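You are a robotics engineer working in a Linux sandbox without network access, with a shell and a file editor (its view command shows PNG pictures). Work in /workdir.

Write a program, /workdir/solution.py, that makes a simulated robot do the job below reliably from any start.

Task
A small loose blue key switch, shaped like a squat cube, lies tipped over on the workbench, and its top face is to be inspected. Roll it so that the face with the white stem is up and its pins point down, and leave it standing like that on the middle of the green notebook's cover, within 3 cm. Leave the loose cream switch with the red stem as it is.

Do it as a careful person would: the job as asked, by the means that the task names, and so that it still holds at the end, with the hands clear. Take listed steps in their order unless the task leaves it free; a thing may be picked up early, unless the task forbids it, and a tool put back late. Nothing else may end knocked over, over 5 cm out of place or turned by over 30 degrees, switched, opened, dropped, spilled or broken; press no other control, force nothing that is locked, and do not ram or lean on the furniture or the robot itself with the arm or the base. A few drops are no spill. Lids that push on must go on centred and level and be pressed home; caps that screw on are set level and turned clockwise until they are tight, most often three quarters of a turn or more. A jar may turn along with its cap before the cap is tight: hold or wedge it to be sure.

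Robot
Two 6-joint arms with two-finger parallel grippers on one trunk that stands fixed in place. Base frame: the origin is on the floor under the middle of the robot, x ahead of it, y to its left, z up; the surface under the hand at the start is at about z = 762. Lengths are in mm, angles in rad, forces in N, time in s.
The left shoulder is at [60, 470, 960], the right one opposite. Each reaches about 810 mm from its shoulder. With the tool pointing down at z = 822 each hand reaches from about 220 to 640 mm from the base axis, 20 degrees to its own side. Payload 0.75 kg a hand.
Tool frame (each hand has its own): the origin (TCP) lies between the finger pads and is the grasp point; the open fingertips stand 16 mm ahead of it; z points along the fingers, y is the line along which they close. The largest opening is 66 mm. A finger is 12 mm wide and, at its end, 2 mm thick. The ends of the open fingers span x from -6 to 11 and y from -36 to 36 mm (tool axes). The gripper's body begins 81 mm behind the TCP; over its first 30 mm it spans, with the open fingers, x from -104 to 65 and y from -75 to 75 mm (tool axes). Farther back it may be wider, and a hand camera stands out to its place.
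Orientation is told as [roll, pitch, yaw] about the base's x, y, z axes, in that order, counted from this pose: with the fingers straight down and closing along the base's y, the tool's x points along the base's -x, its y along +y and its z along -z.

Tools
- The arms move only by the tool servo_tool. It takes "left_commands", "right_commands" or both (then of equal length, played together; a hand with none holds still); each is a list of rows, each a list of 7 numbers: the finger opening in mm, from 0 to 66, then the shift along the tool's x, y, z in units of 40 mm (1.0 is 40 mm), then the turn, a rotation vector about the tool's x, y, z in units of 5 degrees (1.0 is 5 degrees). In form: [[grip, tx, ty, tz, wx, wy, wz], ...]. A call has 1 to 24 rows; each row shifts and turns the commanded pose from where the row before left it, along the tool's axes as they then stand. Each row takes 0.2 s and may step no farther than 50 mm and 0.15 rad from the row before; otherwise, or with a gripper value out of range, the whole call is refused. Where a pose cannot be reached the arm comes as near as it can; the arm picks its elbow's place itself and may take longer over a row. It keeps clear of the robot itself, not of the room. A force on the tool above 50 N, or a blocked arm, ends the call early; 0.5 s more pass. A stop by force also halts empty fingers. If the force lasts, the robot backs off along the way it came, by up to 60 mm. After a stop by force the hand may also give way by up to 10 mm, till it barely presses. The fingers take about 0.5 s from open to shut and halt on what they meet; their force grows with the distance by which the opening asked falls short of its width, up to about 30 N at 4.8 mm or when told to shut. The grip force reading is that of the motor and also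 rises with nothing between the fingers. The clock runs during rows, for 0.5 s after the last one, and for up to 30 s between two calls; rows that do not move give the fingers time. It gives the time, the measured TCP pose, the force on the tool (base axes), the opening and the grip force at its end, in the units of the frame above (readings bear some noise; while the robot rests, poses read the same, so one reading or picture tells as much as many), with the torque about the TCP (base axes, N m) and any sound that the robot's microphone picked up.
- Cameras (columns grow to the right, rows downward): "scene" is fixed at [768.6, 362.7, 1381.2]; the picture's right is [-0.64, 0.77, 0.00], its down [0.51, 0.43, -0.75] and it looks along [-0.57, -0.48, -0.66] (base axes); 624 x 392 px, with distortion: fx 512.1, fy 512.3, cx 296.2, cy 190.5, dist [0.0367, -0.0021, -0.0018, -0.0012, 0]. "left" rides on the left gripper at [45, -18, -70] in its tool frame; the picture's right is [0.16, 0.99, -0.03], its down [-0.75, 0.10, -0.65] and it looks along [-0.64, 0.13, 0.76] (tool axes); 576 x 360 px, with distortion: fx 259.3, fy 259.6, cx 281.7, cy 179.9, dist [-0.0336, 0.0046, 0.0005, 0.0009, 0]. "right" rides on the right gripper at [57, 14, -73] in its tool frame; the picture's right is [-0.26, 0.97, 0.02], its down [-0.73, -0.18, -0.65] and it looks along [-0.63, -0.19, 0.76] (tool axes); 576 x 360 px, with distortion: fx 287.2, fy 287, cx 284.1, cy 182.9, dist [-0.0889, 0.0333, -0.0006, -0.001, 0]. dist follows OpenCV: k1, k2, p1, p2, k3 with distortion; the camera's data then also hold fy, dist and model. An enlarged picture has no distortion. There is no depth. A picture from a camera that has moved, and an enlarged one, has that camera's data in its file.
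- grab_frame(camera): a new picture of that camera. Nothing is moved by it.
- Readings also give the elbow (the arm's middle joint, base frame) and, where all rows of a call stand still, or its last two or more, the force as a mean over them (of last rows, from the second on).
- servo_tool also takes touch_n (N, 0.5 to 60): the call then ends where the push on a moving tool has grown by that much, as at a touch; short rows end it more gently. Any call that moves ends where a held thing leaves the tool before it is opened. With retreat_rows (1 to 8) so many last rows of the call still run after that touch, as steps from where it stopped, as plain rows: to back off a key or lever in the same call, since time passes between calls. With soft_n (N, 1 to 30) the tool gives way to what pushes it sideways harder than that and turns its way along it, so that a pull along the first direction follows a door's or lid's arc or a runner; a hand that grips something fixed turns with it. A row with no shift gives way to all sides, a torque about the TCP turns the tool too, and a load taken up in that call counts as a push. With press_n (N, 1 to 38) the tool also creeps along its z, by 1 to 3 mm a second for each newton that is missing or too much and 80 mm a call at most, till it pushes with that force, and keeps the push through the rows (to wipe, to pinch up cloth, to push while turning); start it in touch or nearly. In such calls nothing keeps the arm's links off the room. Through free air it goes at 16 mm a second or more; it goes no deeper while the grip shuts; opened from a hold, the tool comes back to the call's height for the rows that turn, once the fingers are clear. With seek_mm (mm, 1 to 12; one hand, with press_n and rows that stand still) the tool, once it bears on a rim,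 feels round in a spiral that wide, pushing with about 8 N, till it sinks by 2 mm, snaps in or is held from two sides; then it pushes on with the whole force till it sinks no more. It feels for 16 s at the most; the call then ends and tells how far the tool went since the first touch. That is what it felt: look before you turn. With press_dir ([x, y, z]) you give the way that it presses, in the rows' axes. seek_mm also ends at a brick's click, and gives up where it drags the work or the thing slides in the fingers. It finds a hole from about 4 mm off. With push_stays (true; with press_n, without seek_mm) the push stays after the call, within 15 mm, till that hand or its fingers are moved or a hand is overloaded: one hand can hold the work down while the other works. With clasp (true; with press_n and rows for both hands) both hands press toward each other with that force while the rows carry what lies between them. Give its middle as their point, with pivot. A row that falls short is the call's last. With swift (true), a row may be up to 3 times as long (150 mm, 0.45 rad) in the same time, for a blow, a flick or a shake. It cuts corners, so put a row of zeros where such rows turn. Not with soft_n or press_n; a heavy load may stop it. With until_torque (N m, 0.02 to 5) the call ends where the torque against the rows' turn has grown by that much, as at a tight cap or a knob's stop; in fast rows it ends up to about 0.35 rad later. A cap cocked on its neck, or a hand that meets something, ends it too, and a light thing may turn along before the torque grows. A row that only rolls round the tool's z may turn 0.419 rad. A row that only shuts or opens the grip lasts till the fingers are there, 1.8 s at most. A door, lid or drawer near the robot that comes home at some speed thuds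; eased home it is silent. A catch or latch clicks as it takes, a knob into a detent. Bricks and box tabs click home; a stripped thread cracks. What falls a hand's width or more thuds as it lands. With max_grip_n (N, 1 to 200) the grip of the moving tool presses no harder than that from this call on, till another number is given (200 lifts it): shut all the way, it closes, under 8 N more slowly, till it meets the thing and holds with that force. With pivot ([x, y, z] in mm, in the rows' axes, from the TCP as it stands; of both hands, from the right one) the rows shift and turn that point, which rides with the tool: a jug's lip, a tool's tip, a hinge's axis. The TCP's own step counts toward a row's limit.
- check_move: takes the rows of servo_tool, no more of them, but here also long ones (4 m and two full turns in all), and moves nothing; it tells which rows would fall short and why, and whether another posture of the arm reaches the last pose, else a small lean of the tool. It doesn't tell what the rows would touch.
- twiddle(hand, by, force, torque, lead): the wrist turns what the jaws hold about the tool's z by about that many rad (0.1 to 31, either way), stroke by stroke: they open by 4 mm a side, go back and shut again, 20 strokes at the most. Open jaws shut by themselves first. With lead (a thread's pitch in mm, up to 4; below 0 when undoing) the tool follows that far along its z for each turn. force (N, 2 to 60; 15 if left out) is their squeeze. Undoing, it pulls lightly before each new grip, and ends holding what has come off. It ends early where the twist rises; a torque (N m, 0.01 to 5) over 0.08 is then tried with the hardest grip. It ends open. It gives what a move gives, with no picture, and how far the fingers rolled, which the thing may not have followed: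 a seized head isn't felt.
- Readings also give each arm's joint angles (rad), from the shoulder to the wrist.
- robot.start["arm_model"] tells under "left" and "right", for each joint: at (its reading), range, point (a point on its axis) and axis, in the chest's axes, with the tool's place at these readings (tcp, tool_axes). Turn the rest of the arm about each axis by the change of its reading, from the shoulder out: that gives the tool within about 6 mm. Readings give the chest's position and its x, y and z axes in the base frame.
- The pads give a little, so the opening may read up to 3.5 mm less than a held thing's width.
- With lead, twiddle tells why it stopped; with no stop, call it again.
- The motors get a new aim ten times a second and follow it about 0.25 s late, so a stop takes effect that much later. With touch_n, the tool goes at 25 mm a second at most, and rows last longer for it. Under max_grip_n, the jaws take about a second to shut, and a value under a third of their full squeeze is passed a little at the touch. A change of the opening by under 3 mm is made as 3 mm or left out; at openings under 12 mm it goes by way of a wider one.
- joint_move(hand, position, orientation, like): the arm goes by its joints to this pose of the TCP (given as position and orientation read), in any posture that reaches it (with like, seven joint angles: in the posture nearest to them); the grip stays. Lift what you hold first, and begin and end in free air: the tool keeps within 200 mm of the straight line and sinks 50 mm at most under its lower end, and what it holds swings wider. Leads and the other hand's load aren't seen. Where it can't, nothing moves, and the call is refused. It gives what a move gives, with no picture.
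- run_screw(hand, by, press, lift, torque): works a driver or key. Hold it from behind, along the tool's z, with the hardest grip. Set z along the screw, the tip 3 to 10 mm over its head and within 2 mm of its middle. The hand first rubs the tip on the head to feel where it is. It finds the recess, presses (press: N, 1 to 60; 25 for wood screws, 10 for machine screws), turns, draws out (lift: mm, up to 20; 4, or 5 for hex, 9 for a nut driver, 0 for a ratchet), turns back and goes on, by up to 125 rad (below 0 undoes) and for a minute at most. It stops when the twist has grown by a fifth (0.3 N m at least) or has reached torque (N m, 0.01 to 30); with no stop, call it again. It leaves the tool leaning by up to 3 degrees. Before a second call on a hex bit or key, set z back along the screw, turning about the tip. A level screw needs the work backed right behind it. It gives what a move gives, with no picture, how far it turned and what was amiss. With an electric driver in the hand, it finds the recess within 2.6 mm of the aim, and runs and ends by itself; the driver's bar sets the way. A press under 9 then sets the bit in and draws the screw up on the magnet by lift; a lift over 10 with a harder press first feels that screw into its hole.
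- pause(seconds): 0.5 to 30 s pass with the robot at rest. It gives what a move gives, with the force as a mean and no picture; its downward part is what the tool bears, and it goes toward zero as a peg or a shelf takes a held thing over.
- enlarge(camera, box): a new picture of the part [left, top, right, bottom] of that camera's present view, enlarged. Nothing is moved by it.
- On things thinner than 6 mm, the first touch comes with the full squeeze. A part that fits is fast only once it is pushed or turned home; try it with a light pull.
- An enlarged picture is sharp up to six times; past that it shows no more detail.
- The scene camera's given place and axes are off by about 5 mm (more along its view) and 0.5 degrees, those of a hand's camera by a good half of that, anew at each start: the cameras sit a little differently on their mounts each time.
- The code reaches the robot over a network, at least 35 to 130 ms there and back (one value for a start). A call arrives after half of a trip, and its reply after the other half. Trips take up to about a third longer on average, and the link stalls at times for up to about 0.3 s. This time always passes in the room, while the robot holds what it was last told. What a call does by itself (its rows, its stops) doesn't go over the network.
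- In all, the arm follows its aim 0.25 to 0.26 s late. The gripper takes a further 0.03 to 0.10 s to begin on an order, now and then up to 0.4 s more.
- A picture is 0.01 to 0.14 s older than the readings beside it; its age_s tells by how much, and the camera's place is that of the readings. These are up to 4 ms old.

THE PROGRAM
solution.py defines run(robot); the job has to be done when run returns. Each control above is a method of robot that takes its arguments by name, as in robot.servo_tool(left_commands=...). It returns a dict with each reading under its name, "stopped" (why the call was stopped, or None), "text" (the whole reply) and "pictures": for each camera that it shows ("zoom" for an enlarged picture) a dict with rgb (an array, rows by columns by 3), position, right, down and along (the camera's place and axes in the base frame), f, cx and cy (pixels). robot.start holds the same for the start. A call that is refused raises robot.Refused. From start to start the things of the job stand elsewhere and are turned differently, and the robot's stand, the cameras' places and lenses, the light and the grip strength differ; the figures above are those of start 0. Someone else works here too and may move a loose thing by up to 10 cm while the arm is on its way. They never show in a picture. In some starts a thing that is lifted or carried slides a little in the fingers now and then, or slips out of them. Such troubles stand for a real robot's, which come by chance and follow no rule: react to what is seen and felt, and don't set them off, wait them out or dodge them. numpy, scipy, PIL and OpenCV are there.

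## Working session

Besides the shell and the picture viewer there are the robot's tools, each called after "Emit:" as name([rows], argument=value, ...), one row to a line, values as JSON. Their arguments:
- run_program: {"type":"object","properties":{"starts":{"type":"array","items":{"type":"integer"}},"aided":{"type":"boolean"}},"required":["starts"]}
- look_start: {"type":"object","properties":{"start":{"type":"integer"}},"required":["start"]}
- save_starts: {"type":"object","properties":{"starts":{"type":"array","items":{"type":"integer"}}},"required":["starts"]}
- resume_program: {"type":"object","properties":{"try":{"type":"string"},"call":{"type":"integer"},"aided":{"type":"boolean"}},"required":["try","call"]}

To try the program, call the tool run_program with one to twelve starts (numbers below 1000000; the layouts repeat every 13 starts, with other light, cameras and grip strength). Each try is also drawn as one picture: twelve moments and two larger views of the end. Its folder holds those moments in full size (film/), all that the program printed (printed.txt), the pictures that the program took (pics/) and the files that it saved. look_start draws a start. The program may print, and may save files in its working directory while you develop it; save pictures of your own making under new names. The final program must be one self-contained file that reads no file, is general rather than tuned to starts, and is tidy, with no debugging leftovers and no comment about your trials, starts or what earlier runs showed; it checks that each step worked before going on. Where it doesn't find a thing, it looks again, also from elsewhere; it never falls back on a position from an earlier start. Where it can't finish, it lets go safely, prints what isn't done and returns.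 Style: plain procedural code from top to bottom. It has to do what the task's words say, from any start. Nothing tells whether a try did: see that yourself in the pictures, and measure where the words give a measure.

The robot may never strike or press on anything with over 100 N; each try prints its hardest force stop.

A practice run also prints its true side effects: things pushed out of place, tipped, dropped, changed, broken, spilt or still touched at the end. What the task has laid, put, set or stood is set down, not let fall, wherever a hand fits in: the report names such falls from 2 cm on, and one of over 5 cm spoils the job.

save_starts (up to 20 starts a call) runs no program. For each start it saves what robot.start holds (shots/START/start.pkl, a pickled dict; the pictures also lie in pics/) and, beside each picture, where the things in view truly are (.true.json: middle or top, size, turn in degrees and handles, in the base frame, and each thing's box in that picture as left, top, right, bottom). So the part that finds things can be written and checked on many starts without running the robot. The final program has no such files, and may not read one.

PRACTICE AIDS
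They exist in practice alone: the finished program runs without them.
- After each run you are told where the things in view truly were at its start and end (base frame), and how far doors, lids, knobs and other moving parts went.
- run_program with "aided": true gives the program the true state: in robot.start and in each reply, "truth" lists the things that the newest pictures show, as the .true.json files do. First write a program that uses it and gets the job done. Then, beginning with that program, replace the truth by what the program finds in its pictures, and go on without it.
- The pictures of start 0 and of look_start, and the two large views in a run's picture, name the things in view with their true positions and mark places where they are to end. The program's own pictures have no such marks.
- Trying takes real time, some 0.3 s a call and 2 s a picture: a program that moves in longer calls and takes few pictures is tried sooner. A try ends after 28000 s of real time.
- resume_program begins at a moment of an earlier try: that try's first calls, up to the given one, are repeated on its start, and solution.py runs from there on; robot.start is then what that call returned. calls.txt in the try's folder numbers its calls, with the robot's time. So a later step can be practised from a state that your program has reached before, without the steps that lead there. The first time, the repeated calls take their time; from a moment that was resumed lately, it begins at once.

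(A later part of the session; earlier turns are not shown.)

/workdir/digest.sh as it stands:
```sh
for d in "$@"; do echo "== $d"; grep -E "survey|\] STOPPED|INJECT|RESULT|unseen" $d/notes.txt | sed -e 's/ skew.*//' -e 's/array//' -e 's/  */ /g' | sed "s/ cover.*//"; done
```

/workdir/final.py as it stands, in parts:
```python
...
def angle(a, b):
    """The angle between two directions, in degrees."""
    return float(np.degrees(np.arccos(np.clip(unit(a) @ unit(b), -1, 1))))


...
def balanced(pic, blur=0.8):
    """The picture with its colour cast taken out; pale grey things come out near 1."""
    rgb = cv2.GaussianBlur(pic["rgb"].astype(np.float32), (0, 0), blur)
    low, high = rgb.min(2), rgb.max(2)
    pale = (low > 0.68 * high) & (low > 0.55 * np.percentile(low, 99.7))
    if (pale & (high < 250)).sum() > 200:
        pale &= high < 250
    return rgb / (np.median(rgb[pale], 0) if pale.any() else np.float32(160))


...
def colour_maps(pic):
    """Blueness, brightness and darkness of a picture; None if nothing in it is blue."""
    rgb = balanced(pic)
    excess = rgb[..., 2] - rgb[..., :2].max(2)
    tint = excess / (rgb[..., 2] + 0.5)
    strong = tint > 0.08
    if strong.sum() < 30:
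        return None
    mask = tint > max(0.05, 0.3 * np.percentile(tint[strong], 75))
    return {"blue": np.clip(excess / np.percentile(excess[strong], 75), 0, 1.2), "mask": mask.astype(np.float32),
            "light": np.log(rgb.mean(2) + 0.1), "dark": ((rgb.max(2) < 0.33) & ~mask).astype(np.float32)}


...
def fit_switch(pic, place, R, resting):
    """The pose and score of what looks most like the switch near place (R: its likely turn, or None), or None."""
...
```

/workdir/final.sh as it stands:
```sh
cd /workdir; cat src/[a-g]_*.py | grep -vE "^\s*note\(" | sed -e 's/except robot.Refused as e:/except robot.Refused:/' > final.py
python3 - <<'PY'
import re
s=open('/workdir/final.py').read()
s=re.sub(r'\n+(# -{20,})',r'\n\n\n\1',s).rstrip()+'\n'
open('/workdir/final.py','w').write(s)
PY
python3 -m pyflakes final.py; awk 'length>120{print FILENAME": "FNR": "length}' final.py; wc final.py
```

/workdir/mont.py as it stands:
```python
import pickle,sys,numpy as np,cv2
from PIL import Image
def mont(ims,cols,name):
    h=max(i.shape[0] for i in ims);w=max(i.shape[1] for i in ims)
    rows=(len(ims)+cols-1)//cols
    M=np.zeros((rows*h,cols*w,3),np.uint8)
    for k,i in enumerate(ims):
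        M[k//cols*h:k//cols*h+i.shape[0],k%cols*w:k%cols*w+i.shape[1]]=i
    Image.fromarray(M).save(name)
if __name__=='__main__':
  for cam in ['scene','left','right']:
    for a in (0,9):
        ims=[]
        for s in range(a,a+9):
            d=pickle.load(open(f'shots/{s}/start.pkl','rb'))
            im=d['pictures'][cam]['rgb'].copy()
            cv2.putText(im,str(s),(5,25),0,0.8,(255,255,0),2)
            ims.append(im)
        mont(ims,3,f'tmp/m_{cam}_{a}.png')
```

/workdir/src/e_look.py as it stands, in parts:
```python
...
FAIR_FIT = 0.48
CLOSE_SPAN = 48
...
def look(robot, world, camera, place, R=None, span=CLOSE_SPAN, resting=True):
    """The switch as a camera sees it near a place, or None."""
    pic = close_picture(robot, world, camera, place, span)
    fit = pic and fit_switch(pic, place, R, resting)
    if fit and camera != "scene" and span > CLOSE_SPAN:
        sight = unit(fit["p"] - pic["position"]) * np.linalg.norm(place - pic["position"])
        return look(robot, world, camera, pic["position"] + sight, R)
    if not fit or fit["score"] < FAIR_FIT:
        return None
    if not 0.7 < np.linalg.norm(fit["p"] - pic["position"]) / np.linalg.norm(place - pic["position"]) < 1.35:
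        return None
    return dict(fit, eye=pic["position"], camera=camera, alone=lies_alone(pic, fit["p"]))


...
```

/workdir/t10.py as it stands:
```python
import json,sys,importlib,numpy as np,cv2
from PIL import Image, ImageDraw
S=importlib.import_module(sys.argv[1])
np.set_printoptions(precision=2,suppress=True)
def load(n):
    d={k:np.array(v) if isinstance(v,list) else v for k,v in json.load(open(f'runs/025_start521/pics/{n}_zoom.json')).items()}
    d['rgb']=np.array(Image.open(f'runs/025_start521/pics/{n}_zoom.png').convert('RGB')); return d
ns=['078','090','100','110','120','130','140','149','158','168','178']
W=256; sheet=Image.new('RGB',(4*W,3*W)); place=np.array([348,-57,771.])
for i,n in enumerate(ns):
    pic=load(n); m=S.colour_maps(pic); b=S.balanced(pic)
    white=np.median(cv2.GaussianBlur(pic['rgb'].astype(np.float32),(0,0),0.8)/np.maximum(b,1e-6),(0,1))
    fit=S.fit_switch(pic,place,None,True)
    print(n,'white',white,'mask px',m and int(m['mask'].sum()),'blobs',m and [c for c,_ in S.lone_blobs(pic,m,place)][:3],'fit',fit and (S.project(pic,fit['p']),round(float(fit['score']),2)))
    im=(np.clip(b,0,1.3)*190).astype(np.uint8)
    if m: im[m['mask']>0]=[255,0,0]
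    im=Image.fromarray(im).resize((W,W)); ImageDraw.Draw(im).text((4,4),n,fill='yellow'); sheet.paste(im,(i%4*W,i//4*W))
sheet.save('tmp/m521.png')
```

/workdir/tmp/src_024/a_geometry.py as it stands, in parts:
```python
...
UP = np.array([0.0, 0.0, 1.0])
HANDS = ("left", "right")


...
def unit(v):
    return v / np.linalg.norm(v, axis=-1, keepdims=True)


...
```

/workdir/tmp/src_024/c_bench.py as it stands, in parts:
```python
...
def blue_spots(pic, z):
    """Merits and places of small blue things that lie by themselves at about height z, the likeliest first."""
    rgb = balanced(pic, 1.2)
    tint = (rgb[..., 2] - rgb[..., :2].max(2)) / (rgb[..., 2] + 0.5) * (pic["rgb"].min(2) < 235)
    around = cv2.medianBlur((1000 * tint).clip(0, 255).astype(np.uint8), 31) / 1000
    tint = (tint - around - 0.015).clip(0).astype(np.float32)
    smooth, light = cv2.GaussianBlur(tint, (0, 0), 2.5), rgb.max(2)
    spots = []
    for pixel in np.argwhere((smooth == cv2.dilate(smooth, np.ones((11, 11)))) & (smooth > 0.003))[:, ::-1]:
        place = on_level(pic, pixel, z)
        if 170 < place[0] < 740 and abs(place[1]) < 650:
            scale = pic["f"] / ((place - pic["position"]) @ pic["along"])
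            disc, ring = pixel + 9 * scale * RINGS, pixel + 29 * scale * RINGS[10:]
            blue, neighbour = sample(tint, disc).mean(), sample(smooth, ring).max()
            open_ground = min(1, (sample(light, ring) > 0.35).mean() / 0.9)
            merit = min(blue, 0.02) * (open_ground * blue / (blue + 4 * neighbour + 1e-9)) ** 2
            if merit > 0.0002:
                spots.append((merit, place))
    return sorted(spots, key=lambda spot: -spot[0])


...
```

View /workdir/tmp/m521.png

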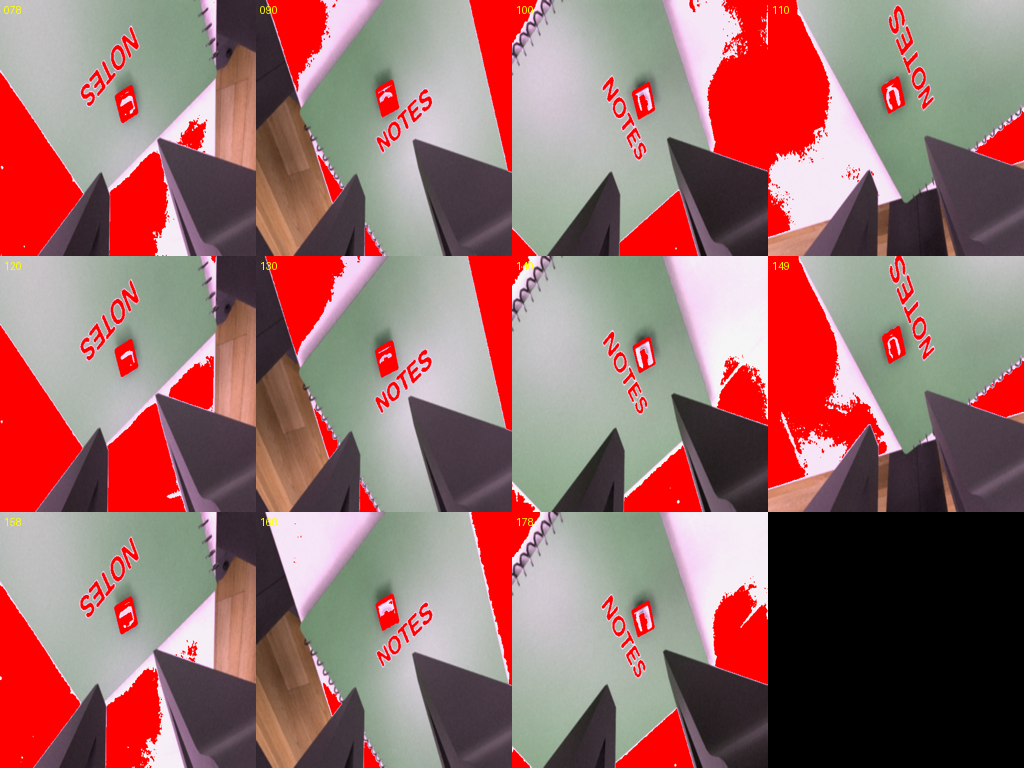

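```bash
cd /workdir && export OMP_NUM_THREADS=1 && nproc && ls runs/*/log.pkl | wc -l && ls shots | wc -l && cat t9.py | head -50; cat > t11.py <<'EOF'
import pickle,glob,numpy as np,cv2
from multiprocessing import Pool
np.set_printoptions(precision=2,suppress=True,linewidth=200)
def white(rgb):
    rgb=cv2.GaussianBlur(rgb.astype(np.float32),(0,0),0.8)
    low,high=rgb.min(2),rgb.max(2)
    pale=(low>0.68*high)&(low>0.55*np.percentile(low,99.7))
    if (pale&(high<250)).sum()>200: pale&=high<250
    return np.median(rgb[pale],0)
def one(f):
    s=pickle.load(open(f,'rb')); return [(c,white(s['pictures'][c]['rgb'])) for c in ('scene','left','right')]
def two(f):
    try: LOG,FITS,start=pickle.load(open(f,'rb'))
    except Exception: return f,None
    out={}
    for n,k,o in LOG:
        if n in('enlarge','grab_frame'):
            c=k['camera']; w=white(list(o['pictures'].values())[0]['rgb']); out.setdefault(c,[]).append(w)
    return f,{c:(white(start['pictures'][c]['rgb']),np.array(v)) for c,v in out.items()}
if __name__=='__main__':
    with Pool(4) as P:
        r=sum(P.map(one,glob.glob('shots/*/start.pkl')),[])
        for c in('scene','left','right'):
            w=np.array([x for k,x in r if k==c])
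            print(c,len(w),'g/max(r,b)',np.percentile(w[:,1]/np.maximum(w[:,0],w[:,2]),[0,5,50,95,100]),'g/sqrt(rb)',np.percentile(w[:,1]/np.sqrt(w[:,0]*w[:,2]),[0,5,50,95,100]),'b/r',np.percentile(w[:,2]/w[:,0],[0,50,100]))
        for f,d in P.map(two,sorted(glob.glob('runs/02[24]*/log.pkl'))):
            for c,(w0,w) in d.items():
                if c!='scene': print(f[5:17],c,'start g %.2f b/r %.2f'%(w0[1]/np.sqrt(w0[0]*w0[2]),w0[2]/w0[0]),'g',w[:,1]/np.sqrt(w[:,0]*w[:,2]))
EOF
python3 t11.py
```

```text
1
75
100
import pickle,sys,numpy as np,lib as V,show
from mont import mont
from multiprocessing import Pool
H=[h for h in pickle.load(open('tmp/hand.pkl','rb')) if h[4] is not None]
def f(i):
    d,n,pic,place,R,_=H[i]; return V._fit(pic,place,R,False)
if __name__=='__main__':
    F=Pool(2).map(f,range(len(H))); pickle.dump(F,open(sys.argv[1],'wb'))
    sc=np.array([x['score'] if x else 0 for x in F]); print(len(sc),[round(v,2) for v in np.percentile(sc,[0,1,2,5,10,25,50,75]).tolist()])
    dev=np.array([V.angle(x['R'][:,2],h[4][:,2]) for x,h in zip(F,H)])
    print([(H[i][0],H[i][1],round(float(sc[i]),2),round(float(dev[i]))) for i in np.nonzero(dev>5)[0]])
    mont([show.overlay(H[i][2],H[i][3],F[i],230,f'{H[i][0][9:]}/{H[i][1]} d{dev[i]:.0f}') for i in np.argsort(sc)[:12]],6,'tmp/a.png')
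scene 100 g/max(r,b) [0.88 0.9  0.97 1.05 1.07] g/sqrt(rb) [0.93 0.95 1.   1.07 1.1 ] b/r [0.81 0.94 1.14]
left 100 g/max(r,b) [0.84 0.91 0.97 1.03 1.09] g/sqrt(rb) [0.93 0.95 1.01 1.06 1.1 ] b/r [0.75 0.94 1.18]
right 100 g/max(r,b) [0.87 0.9  0.97 1.05 1.11] g/sqrt(rb) [0.92 0.95 1.01 1.08 1.12] b/r [0.8  0.94 1.16]
022_start400 right start g 0.96 b/r 0.85 g [0.98 0.98 0.98 0.98 0.98 0.98 0.98 0.98 0.98 1.17 0.97 1.19 0.97 1.2  1.18]
022_start401 right start g 1.02 b/r 0.95 g [1.01 1.01 1.01 1.01 1.   1.   1.   1.   1.01 1.11 1.01 1.36 1.02 1.33 1.34]
022_start402 right start g 0.97 b/r 0.87 g [1.04 1.04 1.04 1.04 1.05 1.04 1.04 1.04 1.04 1.05 0.97 1.28 0.97 1.29 1.04]
022_start403 left start g 1.05 b/r 1.02 g [0.99 1.   0.99 1.   1.   1.   1.   1.   1.   1.06 1.05 1.04 1.  ]
022_start403 right start g 0.96 b/r 0.93 g [0.99 1.01 1.   1.01 1.01 1.   1.   1.02 1.01 0.99 1.   1.   0.96 0.99 0.96 1.32 0.98]
022_start404 left start g 1.00 b/r 0.85 g [1.05 1.05 1.05 1.05 1.05 1.05 1.05 1.05 1.05 1.3  1.29 1.29 1.3 ]
022_start404 right start g 0.94 b/r 0.86 g [1.05 1.06 1.06 1.31 1.3  1.3  1.3  1.32 1.31 1.33 0.95 1.32 0.94 1.3  1.32 1.05 1.06 1.31]
022_start405 right start g 1.04 b/r 0.95 g [1.02 1.01 1.02 1.01 1.02 1.02 1.01 1.01 1.01 1.03 1.04 1.04 1.04 1.28 1.01]
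024_start410 left start g 1.01 b/r 0.86 g [0.98 0.98 0.98 0.98 0.98 0.98 0.98 0.98 0.98 0.98 0.98 0.98 0.98]
024_start410 right start g 0.99 b/r 0.99 g [0.99 0.99 0.99 0.99 0.99 0.99 0.99 0.99 0.99 1.01 0.99 1.37 0.99 1.38 0.99]
024_start411 left start g 0.96 b/r 1.15 g [0.94 0.94 0.94 0.95 0.94 0.94 0.94 0.94 0.94 0.94 0.94 0.94 0.94 0.94 0.94]
024_start411 right start g 0.93 b/r 0.97 g [0.94 0.94 0.94 0.94 0.94 0.94 0.94 0.94 0.94 1.3  0.93 1.29 0.93 1.28 0.94]
024_start412 left start g 1.04 b/r 0.99 g [1.06 1.06 1.06 1.06 1.06 1.06 1.06 1.06 1.06 1.06 1.06 1.06 1.06 1.06]
024_start412 right start g 0.96 b/r 0.96 g [1.05 1.05 1.05 1.06 1.05 1.05 1.05 1.05 1.05 1.05 1.22 0.96 1.24 0.96 1.25 1.2 ]
024_start413 right start g 0.99 b/r 0.93 g [1.   1.01 1.   1.   1.   1.   1.01 1.01 1.   1.26 0.99 1.26 1.   1.32 1.3 ]
024_start416 left start g 0.99 b/r 0.89 g [0.97 0.97 0.97 0.97 0.97 0.97 0.97 0.97 0.98 1.02 1.33 1.33 1.  ]
024_start416 right start g 1.03 b/r 0.99 g [0.99 0.99 1.   1.   1.03 1.11 1.05 1.1  1.31 1.34 1.03 1.34 1.03 1.34 1.33]
024_start420 left start g 1.04 b/r 0.69 g [0.95 0.95 0.95 0.95 0.95 0.95 0.95 0.95 0.95 0.95 0.95 0.95 0.95]
024_start420 right start g 1.02 b/r 0.94 g [0.99 0.99 0.99 0.99 0.99 0.99 0.99 0.99 0.99 0.99 1.01 1.02 1.01 1.05 1.01 1.01]
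```

```bash
cd /workdir && export OMP_NUM_THREADS=1 && python3 - <<'EOF'
s=open('final.py').read()
nogreen=lambda s:s.replace('''    if (pale & (high < 250)).sum() > 200:
        pale &= high < 250
''','''    for better in (rgb[..., 1] ** 2 < 1.3 * rgb[..., 0] * rgb[..., 2], high < 250):
        if (pale & better).sum() > 200:
            pale &= better
''')
burnt=lambda s:s.replace('''    excess = rgb[..., 2] - rgb[..., :2].max(2)
''','''    excess = (rgb[..., 2] - rgb[..., :2].max(2)) * (pic["rgb"][..., :2].max(2) < 235)
''')
for n,v in (('vG',nogreen(s)),('vB',burnt(s)),('vC',burnt(nogreen(s)))):
    assert v!=s; open(n+'.py','w').write(v)
EOF
for v in vG vB vC; do echo == $v; python3 t10.py $v | cut -c1-170; cp tmp/m521.png tmp/m521_$v.png; done
```

```text
== vG
078 white [226.18 223.92 203.29] mask px 39275 blobs [array([284.77, 144.4 ])] fit (array([283.96, 145.82]), 0.54)
090 white [213.89 205.24 188.28] mask px 19416 blobs [array([164.77, 251.74])] fit (array([176.04, 244.51]), 0.36)
100 white [211.38 202.22 186.57] mask px 27417 blobs [] fit None
110 white [231.42 225.18 205.06] mask px 26359 blobs [] fit None
120 white [224.88 226.37 204.63] mask px 47998 blobs [array([284.25, 141.89])] fit (array([284.19, 145.09]), 0.57)
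130 white [214.78 204.57 187.93] mask px 23151 blobs [array([378.76, 146.18]), array([154.78, 249.89])] fit (array([166.59, 245.01]), 0.34)
140 white [228.43 218.83 199.96] mask px 12592 blobs [] fit None
149 white [230.71 226.74 205.89] mask px 37587 blobs [] fit None
158 white [227.26 223.08 203.3 ] mask px 32362 blobs [array([283.6 , 143.77])] fit (array([283.52, 147.16]), 0.54)
168 white [216.31 210.92 190.76] mask px 13794 blobs [array([171.45, 261.58])] fit (array([169.88, 265.55]), 0.42)
178 white [215.36 208.24 189.84] mask px 20454 blobs [] fit None
== vB
078 white [165.23 202.83 146.51] mask px 664 blobs [array([285., 145.])] fit (array([285.  , 143.34]), 0.52)
090 white [186.86 220.1  166.67] mask px 625 blobs [array([294.89, 137.7 ])] fit (array([296.06, 135.81]), 0.57)
100 white [177.33 208.69 158.26] mask px 636 blobs [array([295.97, 140.01])] fit (array([296.94, 141.26]), 0.59)
110 white [169.75 206.39 151.23] mask px 610 blobs [array([281.26, 132.9 ])] fit (array([281.69, 131.03]), 0.55)
120 white [169.01 208.98 150.19] mask px 662 blobs [array([284., 142.])] fit (array([284.07, 141.47]), 0.53)
130 white [189.75 225.42 169.04] mask px 622 blobs [array([293.99, 143.97])] fit (array([295.53, 142.07]), 0.54)
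140 white [174.08 196.14 155.21] mask px 591 blobs [array([297., 138.])] fit (array([298.39, 138.43]), 0.61)
149 white [170.29 209.95 152.25] mask px 597 blobs [array([283.16, 123.65])] fit (array([284.39, 122.36]), 0.56)
158 white [164.33 201.29 145.6 ] mask px 657 blobs [array([283.35, 144.16])] fit (array([283.34, 143.41]), 0.55)
168 white [178.83 210.01 159.55] mask px 595 blobs [array([295.18, 140.61])] fit (array([296.83, 138.42]), 0.55)
178 white [175.04 201.28 156.37] mask px 605 blobs [array([294.84, 148.67])] fit (array([294.6 , 147.63]), 0.59)
== vC
078 white [226.18 223.92 203.29] mask px 477 blobs [array([284.77, 144.4 ])] fit (array([284.58, 143.69]), 0.65)
090 white [213.89 205.24 188.28] mask px 443 blobs [array([294.83, 137.33])] fit (array([295.34, 136.13]), 0.59)
100 white [211.38 202.22 186.57] mask px 424 blobs [array([295.59, 139.83])] fit (array([295.67, 138.88]), 0.66)
110 white [231.42 225.18 205.06] mask px 452 blobs [array([281.27, 132.9 ])] fit (array([281.71, 130.72]), 0.56)
120 white [224.88 226.37 204.63] mask px 467 blobs [array([284.25, 141.89])] fit (array([283.92, 141.12]), 0.64)
130 white [214.78 204.57 187.93] mask px 422 blobs [array([293.88, 143.69])] fit (array([294.63, 142.62]), 0.55)
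140 white [228.43 218.83 199.96] mask px 446 blobs [array([296.77, 137.4 ])] fit (array([296.98, 136.16]), 0.65)
149 white [230.71 226.74 205.89] mask px 436 blobs [array([283.17, 123.64])] fit (array([283.02, 121.98]), 0.57)
158 white [227.26 223.08 203.3 ] mask px 472 blobs [array([283.6 , 143.77])] fit (array([283.27, 142.98]), 0.62)
168 white [216.31 210.92 190.76] mask px 469 blobs [array([295.11, 140.27])] fit (array([295.93, 138.92]), 0.56)
178 white [215.36 208.24 189.84] mask px 445 blobs [array([294.78, 148.39])] fit (array([294.55, 147.26]), 0.64)
```

```bash
cd /workdir && export OMP_NUM_THREADS=1 && cat > t12.py <<'EOF'
import pickle,glob,numpy as np,cv2,time
import final as A, vB as B, vC as C
np.set_printoptions(precision=2,suppress=True,linewidth=200)
rows=[]; t=time.time()
for f in sorted(glob.glob('runs/02[01234]*/log.pkl')):
    LOG,FITS,start=pickle.load(open(f,'rb'))
    for n,pic,place,R,old in FITS:
        green=np.abs(A.balanced(pic)-C.balanced(pic)).max()>0.04
        burnt=(pic['rgb'][...,:2].max(2)>=235).mean()>0.005
        if not(green or burnt): continue
        fits=[V.fit_switch(pic,place,R,False) for V in (A,B,C)]
        rows.append(dict(f=f[5:17],n=n,cam=LOG[n-1][1].get('camera'),green=green,burnt=burnt,R=R,place=place,eye=pic['position'],fits=fits))
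    if time.time()-t>500: break
pickle.dump(rows,open('tmp/t12.pkl','wb'))
print(len(rows),f)
for name,sel in (('green',lambda r:r['green']),('burnt only',lambda r:not r['green'])):
  for cam in (True,False):
    rs=[r for r in rows if sel(r) and (r['cam']=='scene')==cam and max(x['score'] if x else 0 for x in r['fits'])>0.48]
    if not rs: continue
    print(name,'scene' if cam else 'hand',len(rs))
    for k,v in enumerate('ABC'):
        sc=[r['fits'][k]['score'] if r['fits'][k] else 0 for r in rs]
        dev=[A.angle(r['fits'][k]['R'][:,2],r['R'][:,2]) for r in rs if r['R'] is not None and r['fits'][k]]
        dz=[r['fits'][k]['p'][2]-r['fits'][0]['p'][2] for r in rs if r['R'] is not None and r['fits'][k] and r['fits'][0]]
        print('  ',v,'score',np.percentile(sc,[0,5,25,50]),'dev',dev and np.percentile(dev,[50,75,95,100]),'dz',dz and np.percentile(dz,[5,50,95]))
EOF
python3 t12.py
```

```text
326 runs/024_start420/log.pkl
green scene 1
   A score [0.59 0.59 0.59 0.59] dev [] dz []
   B score [0.71 0.71 0.71 0.71] dev [] dz []
   C score [0.71 0.71 0.71 0.71] dev [] dz []
green hand 121
   A score [0.59 0.68 0.76 0.79] dev [ 0.74  2.24  5.11 31.06] dz [0. 0. 0.]
   B score [0.59 0.68 0.76 0.79] dev [ 0.74  2.24  4.9  31.06] dz [-0.01  0.    0.02]
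   C score [0.57 0.66 0.76 0.79] dev [ 1.05  2.36  7.53 30.91] dz [-0.9  -0.18  0.1 ]
burnt only scene 47
   A score [0.54 0.55 0.61 0.64] dev [] dz []
   B score [0.54 0.55 0.62 0.65] dev [] dz []
   C score [0.54 0.55 0.61 0.65] dev [] dz []
burnt only hand 131
   A score [0.51 0.56 0.76 0.82] dev [ 0.8   2.54  6.61 24.12] dz [0. 0. 0.]
   B score [0.51 0.57 0.76 0.82] dev [ 0.73  2.54  6.6  24.12] dz [-0.06  0.    0.03]
   C score [0.51 0.57 0.76 0.82] dev [ 0.73  2.55  6.61 24.12] dz [-0.08  0.    0.05]
```

```bash
cd /workdir && export OMP_NUM_THREADS=1 && python3 - <<'EOF'
p='src/b_switch.py'; s=open(p).read()
old='''    excess = rgb[..., 2] - rgb[..., :2].max(2)
'''
new='''    excess = (rgb[..., 2] - rgb[..., :2].max(2)) * (pic["rgb"][..., :2].max(2) < BURNT_OUT)
'''
assert old in s; open(p,'w').write(s.replace(old,new))
p='src/a_geometry.py'; s=open(p).read()
old='HANDS = ("left", "right")\n'
open(p,'w').write(s.replace(old,old+'BURNT_OUT = 235  # pixels this bright have lost their colour\n'))
p='src/c_bench.py'; s=open(p).read()
assert '.min(2) < 235)' in s; open(p,'w').write(s.replace('.min(2) < 235)','.min(2) < BURNT_OUT)'))
p='src/e_look.py'; s=open(p).read()
old=s[s.index('    if fit and camera != "scene" and span > CLOSE_SPAN:'):s.index('    if not fit or fit["score"] < FAIR_FIT:')]
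new='''    if pic and camera != "scene" and span > CLOSE_SPAN:
        eye = pic["position"]
        closer = fit and look(robot, world, camera, eye + unit(fit["p"] - eye) * np.linalg.norm(place - eye), R)
        return closer or look(robot, world, camera, place, R)
'''
open(p,'w').write(s.replace(old,new))
EOF
sh build.sh; python3 t10.py lib | cut -c1-150 | head -3
```

```text
078 white [165.23 202.83 146.51] mask px 664 blobs [array([285., 145.])] fit (array([285.  , 143.34]), 0.52)
090 white [186.86 220.1  166.67] mask px 625 blobs [array([294.89, 137.7 ])] fit (array([296.06, 135.81]), 0.57)
100 white [177.33 208.69 158.26] mask px 636 blobs [array([295.97, 140.01])] fit (array([296.94, 141.26]), 0.59)
```

Emit:
run_program(starts=[521,534,547,532,533,536], aided=false)

```text
start 521: the program ran to its end; ended at 116 s after 107 calls; force stops 0; side effects: none; picture: runs/026_start521/film.png
truly, at the start (base frame, mm): spare low key switch middle [515.0, 79.0, 758.0], turned -30.0 degrees; notebook middle [364.0, -121.0, 759.0], turned 17.0 degrees; key stem middle [424.0, 164.0, 769.0], slid to -0.0 (shut 0.0, open 4.0); spare key switch middle [424.0, 164.0, 760.0], turned -38.0 degrees; key stem middle [513.0, 76.0, 764.0], slid to -0.0 (shut 0.0, open 3.0); row wire middle [562.0, 83.0, 756.0], turned -94.0 degrees; row four number one low key switch middle [554.0, 30.0, 768.0], turned 39.0 degrees; row four number two low key switch middle [568.0, 42.0, 768.0], turned 39.0 degrees; row four number three low key switch middle [582.0, 53.0, 768.0], turned 39.0 degrees; row four number four low key switch middle [596.0, 65.0, 768.0], turned 39.0 degrees; row three number one key switch middle [572.0, 22.0, 767.0], turned 39.0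 degrees; row four number five low key switch middle [610.0, 76.0, 768.0], turned 39.0 degrees; row three number two key switch middle [594.0, 39.0, 767.0], turned 39.0 degrees; row three number three key switch middle [608.0, 51.0, 767.0], turned 39.0 degrees; row two number one key switch middle [580.0, 4.0, 767.0], turned 39.0 degrees; row four number six low key switch middle [625.0, 88.0, 768.0], turned 39.0 degrees
truly, at the end (base frame, mm): spare low key switch middle [366.0, -123.0, 771.0], turned 2.0 degrees; notebook middle [364.0, -121.0, 759.0], turned 17.0 degrees; alcohol bottle cap middle [460.0, -483.0, 871.0], turned -103.0 degrees; alcohol bottle middle [460.0, -483.0, 814.0], turned -103.0 degrees; black test lead middle [610.0, -444.0, 760.0]; red test lead middle [605.0, -550.0, 760.0]; key stem middle [424.0, 164.0, 769.0], slid to -0.0 (shut 0.0, open 4.0); spare key switch middle [424.0, 164.0, 760.0], turned -38.0 degrees; key stem middle [366.0, -123.0, 777.0], slid to -0.0 (shut 0.0, open 3.0); diode tray middle [614.0, -279.0, 760.0], turned -94.0 degrees
truly, parts that move: key stem slides from 0 (shut) to 4 (open) mm: -0 at the start, -0 to -0 on the way, -0 at the end; key stem slides from 0 (shut) to 3 (open) mm: -0 at the start, -0 to -0 on the way, -0 at the end
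The blue switch stands, stem up, on the middle of the notebook's cover.

start 534: the program ran to its end; ended at 172 s after 163 calls; force stops 0; side effects: none; picture: runs/026_start534/film.png
truly, at the start (base frame, mm): spare low key switch middle [509.0, 90.0, 758.0], turned -18.0 degrees; notebook middle [364.0, -121.0, 759.0], turned 17.0 degrees; spare key switch middle [424.0, 164.0, 760.0], turned -38.0 degrees; key stem middle [509.0, 89.0, 764.0], slid to -0.0 (shut 0.0, open 3.0); row four number one low key switch middle [554.0, 30.0, 768.0], turned 39.0 degrees; row one number one key switch middle [588.0, -13.0, 767.0], turned 39.0 degrees; solder wire middle [634.0, -132.0, 760.0], turned -94.0 degrees; row wire middle [562.0, 83.0, 756.0], turned -94.0 degrees; row two number one key switch middle [580.0, 4.0, 767.0], turned 39.0 degrees; diode tray middle [614.0, -279.0, 760.0], turned -94.0 degrees; row four number two low key switch middle [568.0, 42.0, 768.0], turned 39.0 degrees; row wire middle [572.0, 85.0, 756.0], turned -94.0 degrees; row three number one key switch middle [572.0, 22.0, 767.0], turned 39.0 degrees; alcohol bottle cap middle [460.0, -483.0, 871.0], turned -103.0 degrees; row four number three low key switch middle [582.0, 53.0, 768.0], turned 39.0 degrees; row one number two key switch middle [603.0, -1.0, 767.0], turned 39.0 degrees
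truly, at the end (base frame, mm): spare low key switch middle [364.0, -124.0, 771.0], turned -62.0 degrees; notebook middle [364.0, -121.0, 759.0], turned 17.0 degrees; alcohol bottle cap middle [460.0, -483.0, 871.0], turned -103.0 degrees; alcohol bottle middle [460.0, -483.0, 814.0], turned -103.0 degrees; black test lead middle [610.0, -444.0, 760.0]; spare key switch middle [424.0, 164.0, 760.0], turned -38.0 degrees; red test lead middle [605.0, -550.0, 760.0]; key stem middle [363.0, -124.0, 777.0], slid to -0.0 (shut 0.0, open 3.0); diode tray middle [614.0, -279.0, 760.0], turned -94.0 degrees
truly, parts that move: key stem slides from 0 (shut) to 3 (open) mm: -0 at the start, -0 to -0 on the way, -0 at the end
The blue switch stands, stem up, on the middle of the notebook's cover.

start 547: the program ran to its end; ended at 59 s after 49 calls; force stops 0; side effects: none; picture: runs/026_start547/film.png
truly, at the start (base frame, mm): spare low key switch middle [509.0, 90.0, 758.0], turned -18.0 degrees; notebook middle [364.0, -121.0, 759.0], turned 17.0 degrees; key stem middle [424.0, 164.0, 769.0], slid to -0.0 (shut 0.0, open 4.0); spare key switch middle [424.0, 164.0, 760.0], turned -38.0 degrees; key stem middle [509.0, 89.0, 764.0], slid to -0.0 (shut 0.0, open 3.0); row wire middle [562.0, 83.0, 756.0], turned -94.0 degrees; row four number one low key switch middle [554.0, 30.0, 768.0], turned 39.0 degrees; row four number two low key switch middle [568.0, 42.0, 768.0], turned 39.0 degrees; row wire middle [572.0, 85.0, 756.0], turned -94.0 degrees; row wire middle [582.0, 105.0, 756.0], turned -94.0 degrees; row four number three low key switch middle [582.0, 53.0, 768.0], turned 39.0 degrees; row wire middle [592.0, 115.0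, 756.0], turned -94.0 degrees; row three number one key switch middle [572.0, 22.0, 767.0], turned 39.0 degrees; row four number four low key switch middle [596.0, 65.0, 768.0], turned 39.0 degrees; row three number two key switch middle [594.0, 39.0, 767.0], turned 39.0 degrees; row four number five low key switch middle [610.0, 76.0, 768.0], turned 39.0 degrees
truly, at the end (base frame, mm): spare low key switch middle [363.0, -116.0, 771.0], turned -64.0 degrees; notebook middle [364.0, -121.0, 759.0], turned 17.0 degrees; alcohol bottle cap middle [460.0, -483.0, 871.0], turned -103.0 degrees; alcohol bottle middle [460.0, -483.0, 814.0], turned -103.0 degrees; key stem middle [424.0, 164.0, 769.0], slid to -0.0 (shut 0.0, open 4.0); black test lead middle [610.0, -444.0, 760.0]; spare key switch middle [424.0, 164.0, 760.0], turned -38.0 degrees; red test lead middle [605.0, -550.0, 760.0]; key stem middle [363.0, -117.0, 777.0], slid to -0.0 (shut 0.0, open 3.0); diode tray middle [614.0, -279.0, 760.0], turned -94.0 degrees
truly, parts that move: key stem slides from 0 (shut) to 4 (open) mm: -0 at the start, -0 to -0 on the way, -0 at the end; key stem slides from 0 (shut) to 3 (open) mm: -0 at the start, -0 to -0 on the way, -0 at the end
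The blue switch stands, stem up, on the middle of the notebook's cover.

start 532: the program ran to its end; ended at 61 s after 52 calls; force stops 0; side effects: none; picture: runs/026_start532/film.png
truly, at the start (base frame, mm): spare low key switch middle [254.0, 100.0, 767.0], turned -21.0 degrees; notebook middle [327.0, -162.0, 768.0], turned 88.0 degrees; key stem middle [346.0, 121.0, 778.0], slid to -0.0 (shut 0.0, open 4.0); spare key switch middle [346.0, 121.0, 769.0], turned -34.0 degrees; key stem middle [254.0, 100.0, 773.0], slid to -0.0 (shut 0.0, open 3.0); row one number one key switch middle [548.0, -50.0, 776.0], turned 48.0 degrees; row four number one low key switch middle [507.0, -13.0, 777.0], turned 48.0 degrees; row two number one key switch middle [537.0, -34.0, 776.0], turned 48.0 degrees; solder wire middle [604.0, -157.0, 769.0], turned -87.0 degrees; row three number one key switch middle [526.0, -18.0, 776.0], turned 48.0 degrees; row wire middle [508.0, 49.0, 765.0], turned -87.0 degrees; row four number two low key switch middle [519.0, 1.0, 777.0], turned 48.0 degrees; row four number three low key switch middle [531.0, 14.0, 777.0], turned 48.0 degrees; row three number two key switch middle [545.0, 2.0, 776.0], turned 48.0 degrees; row four number four low key switch middle [543.0, 28.0, 777.0], turned 48.0 degrees; row two number three key switch middle [564.0, -4.0, 776.0], turned 48.0 degrees
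truly, at the end (base frame, mm): spare low key switch middle [330.0, -167.0, 780.0], turned -19.0 degrees; notebook middle [327.0, -162.0, 768.0], turned 88.0 degrees; alcohol bottle cap middle [484.0, -493.0, 880.0], turned -97.0 degrees; alcohol bottle middle [484.0, -493.0, 823.0], turned -97.0 degrees; soldering iron cord middle [548.0, 492.0, 767.0]; key stem middle [330.0, -167.0, 786.0], slid to -0.0 (shut 0.0, open 3.0); iron stand middle [616.0, 392.0, 786.0], turned -87.0 degrees; key stem middle [346.0, 121.0, 778.0], slid to -0.0 (shut 0.0, open 4.0); black test lead middle [626.0, -430.0, 769.0]; spare key switch middle [346.0, 121.0, 769.0], turned -34.0 degrees; red test lead middle [607.0, -603.0, 769.0]
truly, parts that move: key stem slides from 0 (shut) to 4 (open) mm: -0 at the start, -0 to -0 on the way, -0 at the end; key stem slides from 0 (shut) to 3 (open) mm: -0 at the start, -0 to -0 on the way, -0 at the end
The blue switch stands, stem up, on the middle of the notebook's cover.

start 533: the program ran to its end; ended at 62 s after 48 calls; force stops 0; side effects: none; picture: runs/026_start533/film.png
truly, at the start (base frame, mm): spare low key switch middle [437.0, 180.0, 767.0], turned -24.0 degrees; notebook middle [399.0, -94.0, 768.0], turned -7.0 degrees; key stem middle [436.0, 177.0, 773.0], slid to -0.0 (shut 0.0, open 3.0); key stem middle [366.0, 364.0, 778.0], slid to -0.0 (shut 0.0, open 4.0); spare key switch middle [366.0, 364.0, 769.0], turned -96.0 degrees; row four number six low key switch middle [595.0, 285.0, 777.0], turned 116.0 degrees; row four number seven low key switch middle [587.0, 301.0, 777.0], turned 116.0 degrees; row four number five low key switch middle [603.0, 269.0, 777.0], turned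 116.0 degrees; row four number eight low key switch middle [579.0, 318.0, 777.0], turned 116.0 degrees; row four number four low key switch middle [612.0, 252.0, 777.0], turned 116.0 degrees; row four number nine low key switch middle [571.0, 334.0, 777.0], turned 116.0 degrees; row four number three low key switch middle [620.0, 236.0, 777.0], turned 116.0 degrees; row four number ten low key switch middle [563.0, 351.0, 777.0], turned 116.0 degrees; row four number two low key switch middle [628.0, 220.0, 777.0], turned 116.0 degrees; row four number eleven low key switch middle [554.0, 367.0, 777.0], turned 116.0 degrees; row four number one low key switch middle [636.0, 203.0, 777.0], turned 116.0 degrees
truly, at the end (base frame, mm): spare low key switch middle [397.0, -91.0, 780.0], turned 36.0 degrees; notebook middle [399.0, -94.0, 768.0], turned -7.0 degrees; alcohol bottle cap middle [479.0, -492.0, 880.0], turned 26.0 degrees; spare key switch middle [366.0, 364.0, 769.0], turned -96.0 degrees; alcohol bottle middle [479.0, -492.0, 823.0], turned 26.0 degrees; row four number twelve low key switch middle [546.0, 383.0, 777.0], turned 116.0 degrees; row four number eleven low key switch middle [554.0, 367.0, 777.0], turned 116.0 degrees; row three number eleven key switch middle [563.0, 392.0, 776.0], turned 116.0 degrees; row three number ten key switch middle [571.0, 375.0, 776.0], turned 116.0 degrees; row four number ten low key switch middle [563.0, 351.0, 777.0], turned 116.0 degrees; row two number eleven key switch middle [581.0, 396.0, 776.0], turned 116.0 degrees; row three number nine key switch middle [579.0, 359.0, 776.0], turned 116.0 degrees; row four number nine low key switch middle [571.0, 334.0, 777.0], turned 116.0 degrees; row one number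 twelve key switch middle [596.0, 408.0, 776.0], turned 116.0 degrees; row two number ten key switch middle [591.0, 375.0, 776.0], turned 116.0 degrees; row three number eight key switch middle [587.0, 342.0, 776.0], turned 116.0 degrees
truly, parts that move: key stem slides from 0 (shut) to 3 (open) mm: -0 at the start, -0 to -0 on the way, -0 at the end; key stem slides from 0 (shut) to 4 (open) mm: -0 at the start, -0 to -0 on the way, -0 at the end
The blue switch stands, stem up, on the middle of the notebook's cover.

start 536: the program ran to its end; ended at 65 s after 52 calls; force stops 0; side effects: none; picture: runs/026_start536/film.png
truly, at the start (base frame, mm): spare low key switch middle [384.0, 213.0, 757.0], turned -32.0 degrees; notebook middle [396.0, -26.0, 759.0], turned 62.0 degrees; key stem middle [383.0, 210.0, 763.0], slid to -0.0 (shut 0.0, open 3.0); key stem middle [421.0, 184.0, 768.0], slid to -0.0 (shut 0.0, open 4.0); spare key switch middle [421.0, 184.0, 760.0], turned -97.0 degrees; row four number twelve low key switch middle [639.0, 207.0, 768.0], turned 83.0 degrees; row four number eleven low key switch middle [637.0, 189.0, 768.0], turned 83.0 degrees; row four number ten low key switch middle [635.0, 171.0, 768.0], turned 83.0 degrees; row four number nine low key switch middle [633.0, 153.0, 768.0], turned 83.0 degrees; row three number eleven key switch middle [657.0, 205.0, 766.0], turned 83.0 degrees; row four number eight low key switch middle [631.0, 134.0, 768.0], turned 83.0 degrees; row three number ten key switch middle [655.0, 187.0, 766.0], turned 83.0 degrees; row three number nine key switch middle [653.0, 169.0, 766.0], turned 83.0 degrees; row three number eight key switch middle [651.0,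 151.0, 766.0], turned 83.0 degrees; row three number seven key switch middle [649.0, 132.0, 766.0], turned 83.0 degrees; row two number eleven key switch middle [675.0, 198.0, 766.0], turned 83.0 degrees
truly, at the end (base frame, mm): spare low key switch middle [394.0, -18.0, 771.0], turned 29.0 degrees; notebook middle [396.0, -26.0, 759.0], turned 62.0 degrees; alcohol bottle cap middle [512.0, -434.0, 871.0], turned -125.0 degrees; alcohol bottle middle [512.0, -434.0, 814.0], turned -125.0 degrees; spare key switch middle [421.0, 184.0, 760.0], turned -97.0 degrees; black test lead middle [660.0, -393.0, 760.0]
truly, parts that move: key stem slides from 0 (shut) to 3 (open) mm: -0 at the start, -0 to -0 on the way, -0 at the end; key stem slides from 0 (shut) to 4 (open) mm: -0 at the start, -0 to -0 on the way, -0 at the end; row four number one key stem slides from 0 (shut) to 3 (open) mm: -0 at the start, -0 to -0 on the way, -0 at the end; row four number two key stem slides from 0 (shut) to 3 (open) mm: -0 at the start, -0 to -0 on the way, -0 at the end
The blue switch stands, stem up, on the middle of the notebook's cover.
```

```bash
cd /workdir && export OMP_NUM_THREADS=1 && sh digest.sh runs/026_start521 runs/026_start534; grep -E "plan|release|trace|held|RESULT" runs/026_start534/notes.txt | sed 's/  */ /g' | cut -c1-130 | tail -42; cat > ends.py <<'EOF'
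import sys,glob,json,numpy as np
from PIL import Image, ImageDraw
ds=sys.argv[1:]; W=210; n=min(6,len(ds)); rows=(len(ds)+n-1)//n; sheet=Image.new('RGB',(n*W,2*rows*W))
for i,d in enumerate(ds):
    zs=sorted(glob.glob(d+'/pics/*_zoom.png')); eye=np.array(json.load(open(d+'/pics/000_scene.json'))['position'])
    far=lambda z:np.linalg.norm(np.array(json.load(open(z[:-3]+'json'))['position'])-eye)<5
    for k,z in enumerate(([z for z in zs if not far(z)][-1],[z for z in zs if far(z)][-1])):
        im=Image.open(z).convert('RGB')
        if k: w,h=im.size; im=im.crop((int(w*.36),int(h*.36),int(w*.64),int(h*.64)))
        im=im.resize((W,W),Image.LANCZOS); ImageDraw.Draw(im).text((4,4),d[5:]+(' scene' if k else ' hand'),fill='yellow'); sheet.paste(im,(i%n*W,(2*(i//n)+k)*W))
sheet.save('tmp/ends.png')
EOF
python3 ends.py runs/025_start520 runs/025_start523 runs/025_start524 runs/025_start528 runs/026_start533 runs/026_start536
```

```text
== runs/026_start521
[7] survey scene [523.8 75.2 767. ] tilt 26.42 score 0.63
[58] RESULT stopover (3, ([-2. , 4.1, 1.3]))
[63] survey scene [346.7 -59.2 771.4] tilt 1.74 score 0.78
[102] RESULT middle (3, ([-0.1, -2. , 0.5]))
[107] survey scene [ 367.7 -121.9 769.9] tilt 1.52 score 0.70
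== runs/026_start534
[6] survey scene [510.9 87.2 767.2] tilt 2.11 score 0.67
[61] RESULT stopover (3, ([ 2.4, -4.7, 0.5]))
[66] survey scene [359.1 -68.3 772.3] tilt 2.80 score 0.71
[116] RESULT middle (27, ([-3.7, -2.2, 0.5]))
[121] survey scene [ 361.9 -122.6 772.1] tilt 26.73 score 0.70
[158] RESULT middle (3, ([-2.2, -4.2, 0.5]))
[163] survey scene [ 365.7 -122. 770.7] tilt 3.05 score 0.68
[6] plan left cost 75.36 pitch/lean [-12. 1.9] to [-8.7 59.3 0. ]
[10] plan left cost 73.43 pitch/lean [-12. 2.7] to [-8.7 59.3 0. ]
[12] plan left cost 73.37 pitch/lean [-12. 2.7] to [-8.7 59.3 0. ]
[23] held [-1.4 0.6 -0.4] up [-2.7 -0.4] w 14.40 score 0.78 view 43.55
[25] held [-1.3 0.5 -0.5] up [-2.5 -0.9] w 14.40 score 0.74 view 43.21
[28] held [-1.5 0.5 -0.5] up [ 0.5 -1.5] w 14.40 score 0.80 view 42.98
[31] held [-1.4 0.5 -0.6] up [-0.1 -0.1] w 14.40 score 0.80 view 43.00
[33] held [-1.4 0.5 -0.6] up [-0. -0.1] w 14.40 score 0.80 view 43.07
[58] release [ 0.2 0.9 -0.1] up [0.9 0.1] skew [ 0.7 -0.2]
[61] RESULT stopover (3, array([ 2.4, -4.7, 0.5])) skew [ 1.3 -0.1]
[66] plan right cost 2.40 pitch/lean [ 0. -1.6] to [0. 0. 0.]
[70] plan right cost 0.71 pitch/lean [ 0. -1.] to [0. 0. 0.]
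[72] plan right cost 0.51 pitch/lean [0. 1.] to [0. 0. 0.]
[83] held [ 0.6 -0.3 -1.3] up [-2.4 -1.7] w 14.40 score 0.76 view 32.09
[85] held [ 0.6 -0.2 -1.5] up [-0.1 -2.6] w 14.40 score 0.75 view 31.94
[88] held [ 0.7 -0.2 -1.6] up [0.1 0. ] w 14.40 score 0.76 view 31.84
[90] trace [-0.3 -1.6 -0.4] [ 0.4 -5.5] sd [1. 5.1 0.7 3. 0.9 0.5] 97.27
[92] held [ 0.7 -0.2 -1.6] up [-0.3 -0.1] w 14.40 score 0.72 view 31.76
[93] trace [-0. -1.2 -0.3] [ 0. -0.] sd [1.1 4.4 0.4 2.6 0.8 0.4] 94.37
[95] held [ 0.6 -0.2 -1.4] up [-0.5 0.4] w 14.40 score 0.72 view 31.83
[113] release [0.7 0.3 1.3] up [-0.8 0.4] skew [1.1 0.8]
[116] RESULT middle (27, array([-3.7, -2.2, 0.5])) skew [2.9 0.6]
[121] plan right cost 20.02 pitch/lean [-18. -0.1] to [0. 0. 0.]
[125] plan right cost 8.68 pitch/lean [-12. 0.] to [0. 0. 0.]
[127] plan right cost 8.54 pitch/lean [-12. -0.] to [0. 0. 0.]
[138] held [-2.4 -0.3 -0.5] up [-3.7 24.2] w 14.40 score 0.79 view 14.04
[140] held [-2.3 -0.3 -0.6] up [-3.7 23.9] w 14.40 score 0.77 view 14.28
[143] held [-1.9 -0.3 -1.1] up [ 1.4 -0.7] w 14.40 score 0.64 view 14.31
[145] trace [ 1.3 -5.5 -2.6] [1.3 2.3] sd [0.7 4.1 1.1 2.7 0.8 0.4] 86.62
[147] held [-1.8 -0.3 -1.3] up [-0.5 0.2] w 14.40 score 0.64 view 14.64
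[148] trace [-0.1 0.3 0.4] [-0. -0.1] sd [0.9 4. 0.6 2.5 0.8 0.3] 94.51
[150] held [-2. -0.3 -1. ] up [0.2 0.1] w 14.40 score 0.65 view 14.36
[155] release [-3.1 -4.2 0.6] up [ 0.5 -0.7] skew [1.7 1.4]
[158] RESULT middle (3, array([-2.2, -4.2, 0.5])) skew [0.9 0.3]
```

View /workdir/tmp/ends.png

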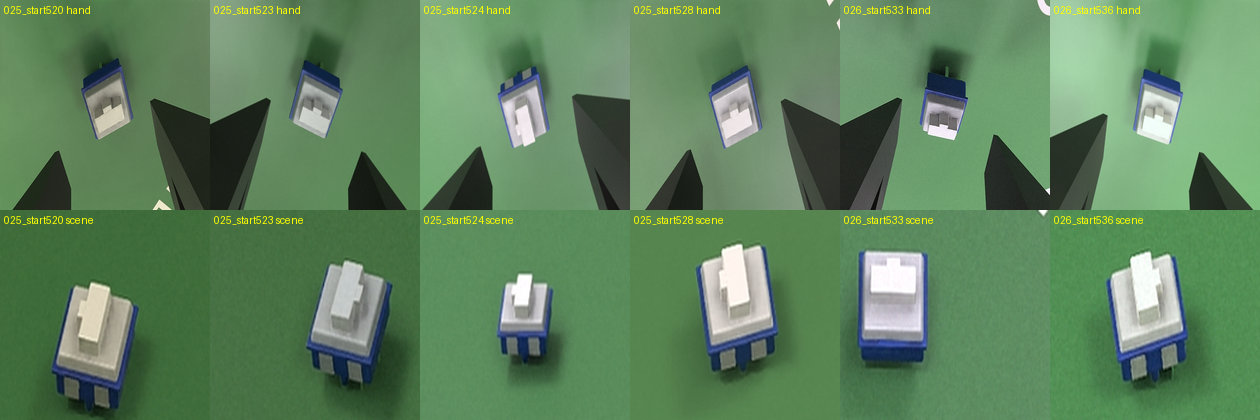

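```bash
cd /workdir && export OMP_NUM_THREADS=1 && sh final.sh 2>/dev/null; cp final.py solution.py; grep -nE "note\(|INJ|pickle|truth|open\(" solution.py; python3 -c "import solution; print('imports')"; md5sum solution.py
```

```text
 1214  8009 59092 final.py
imports
ecd7974b2f635f63fbe1bdc7c54f279b  solution.py
```

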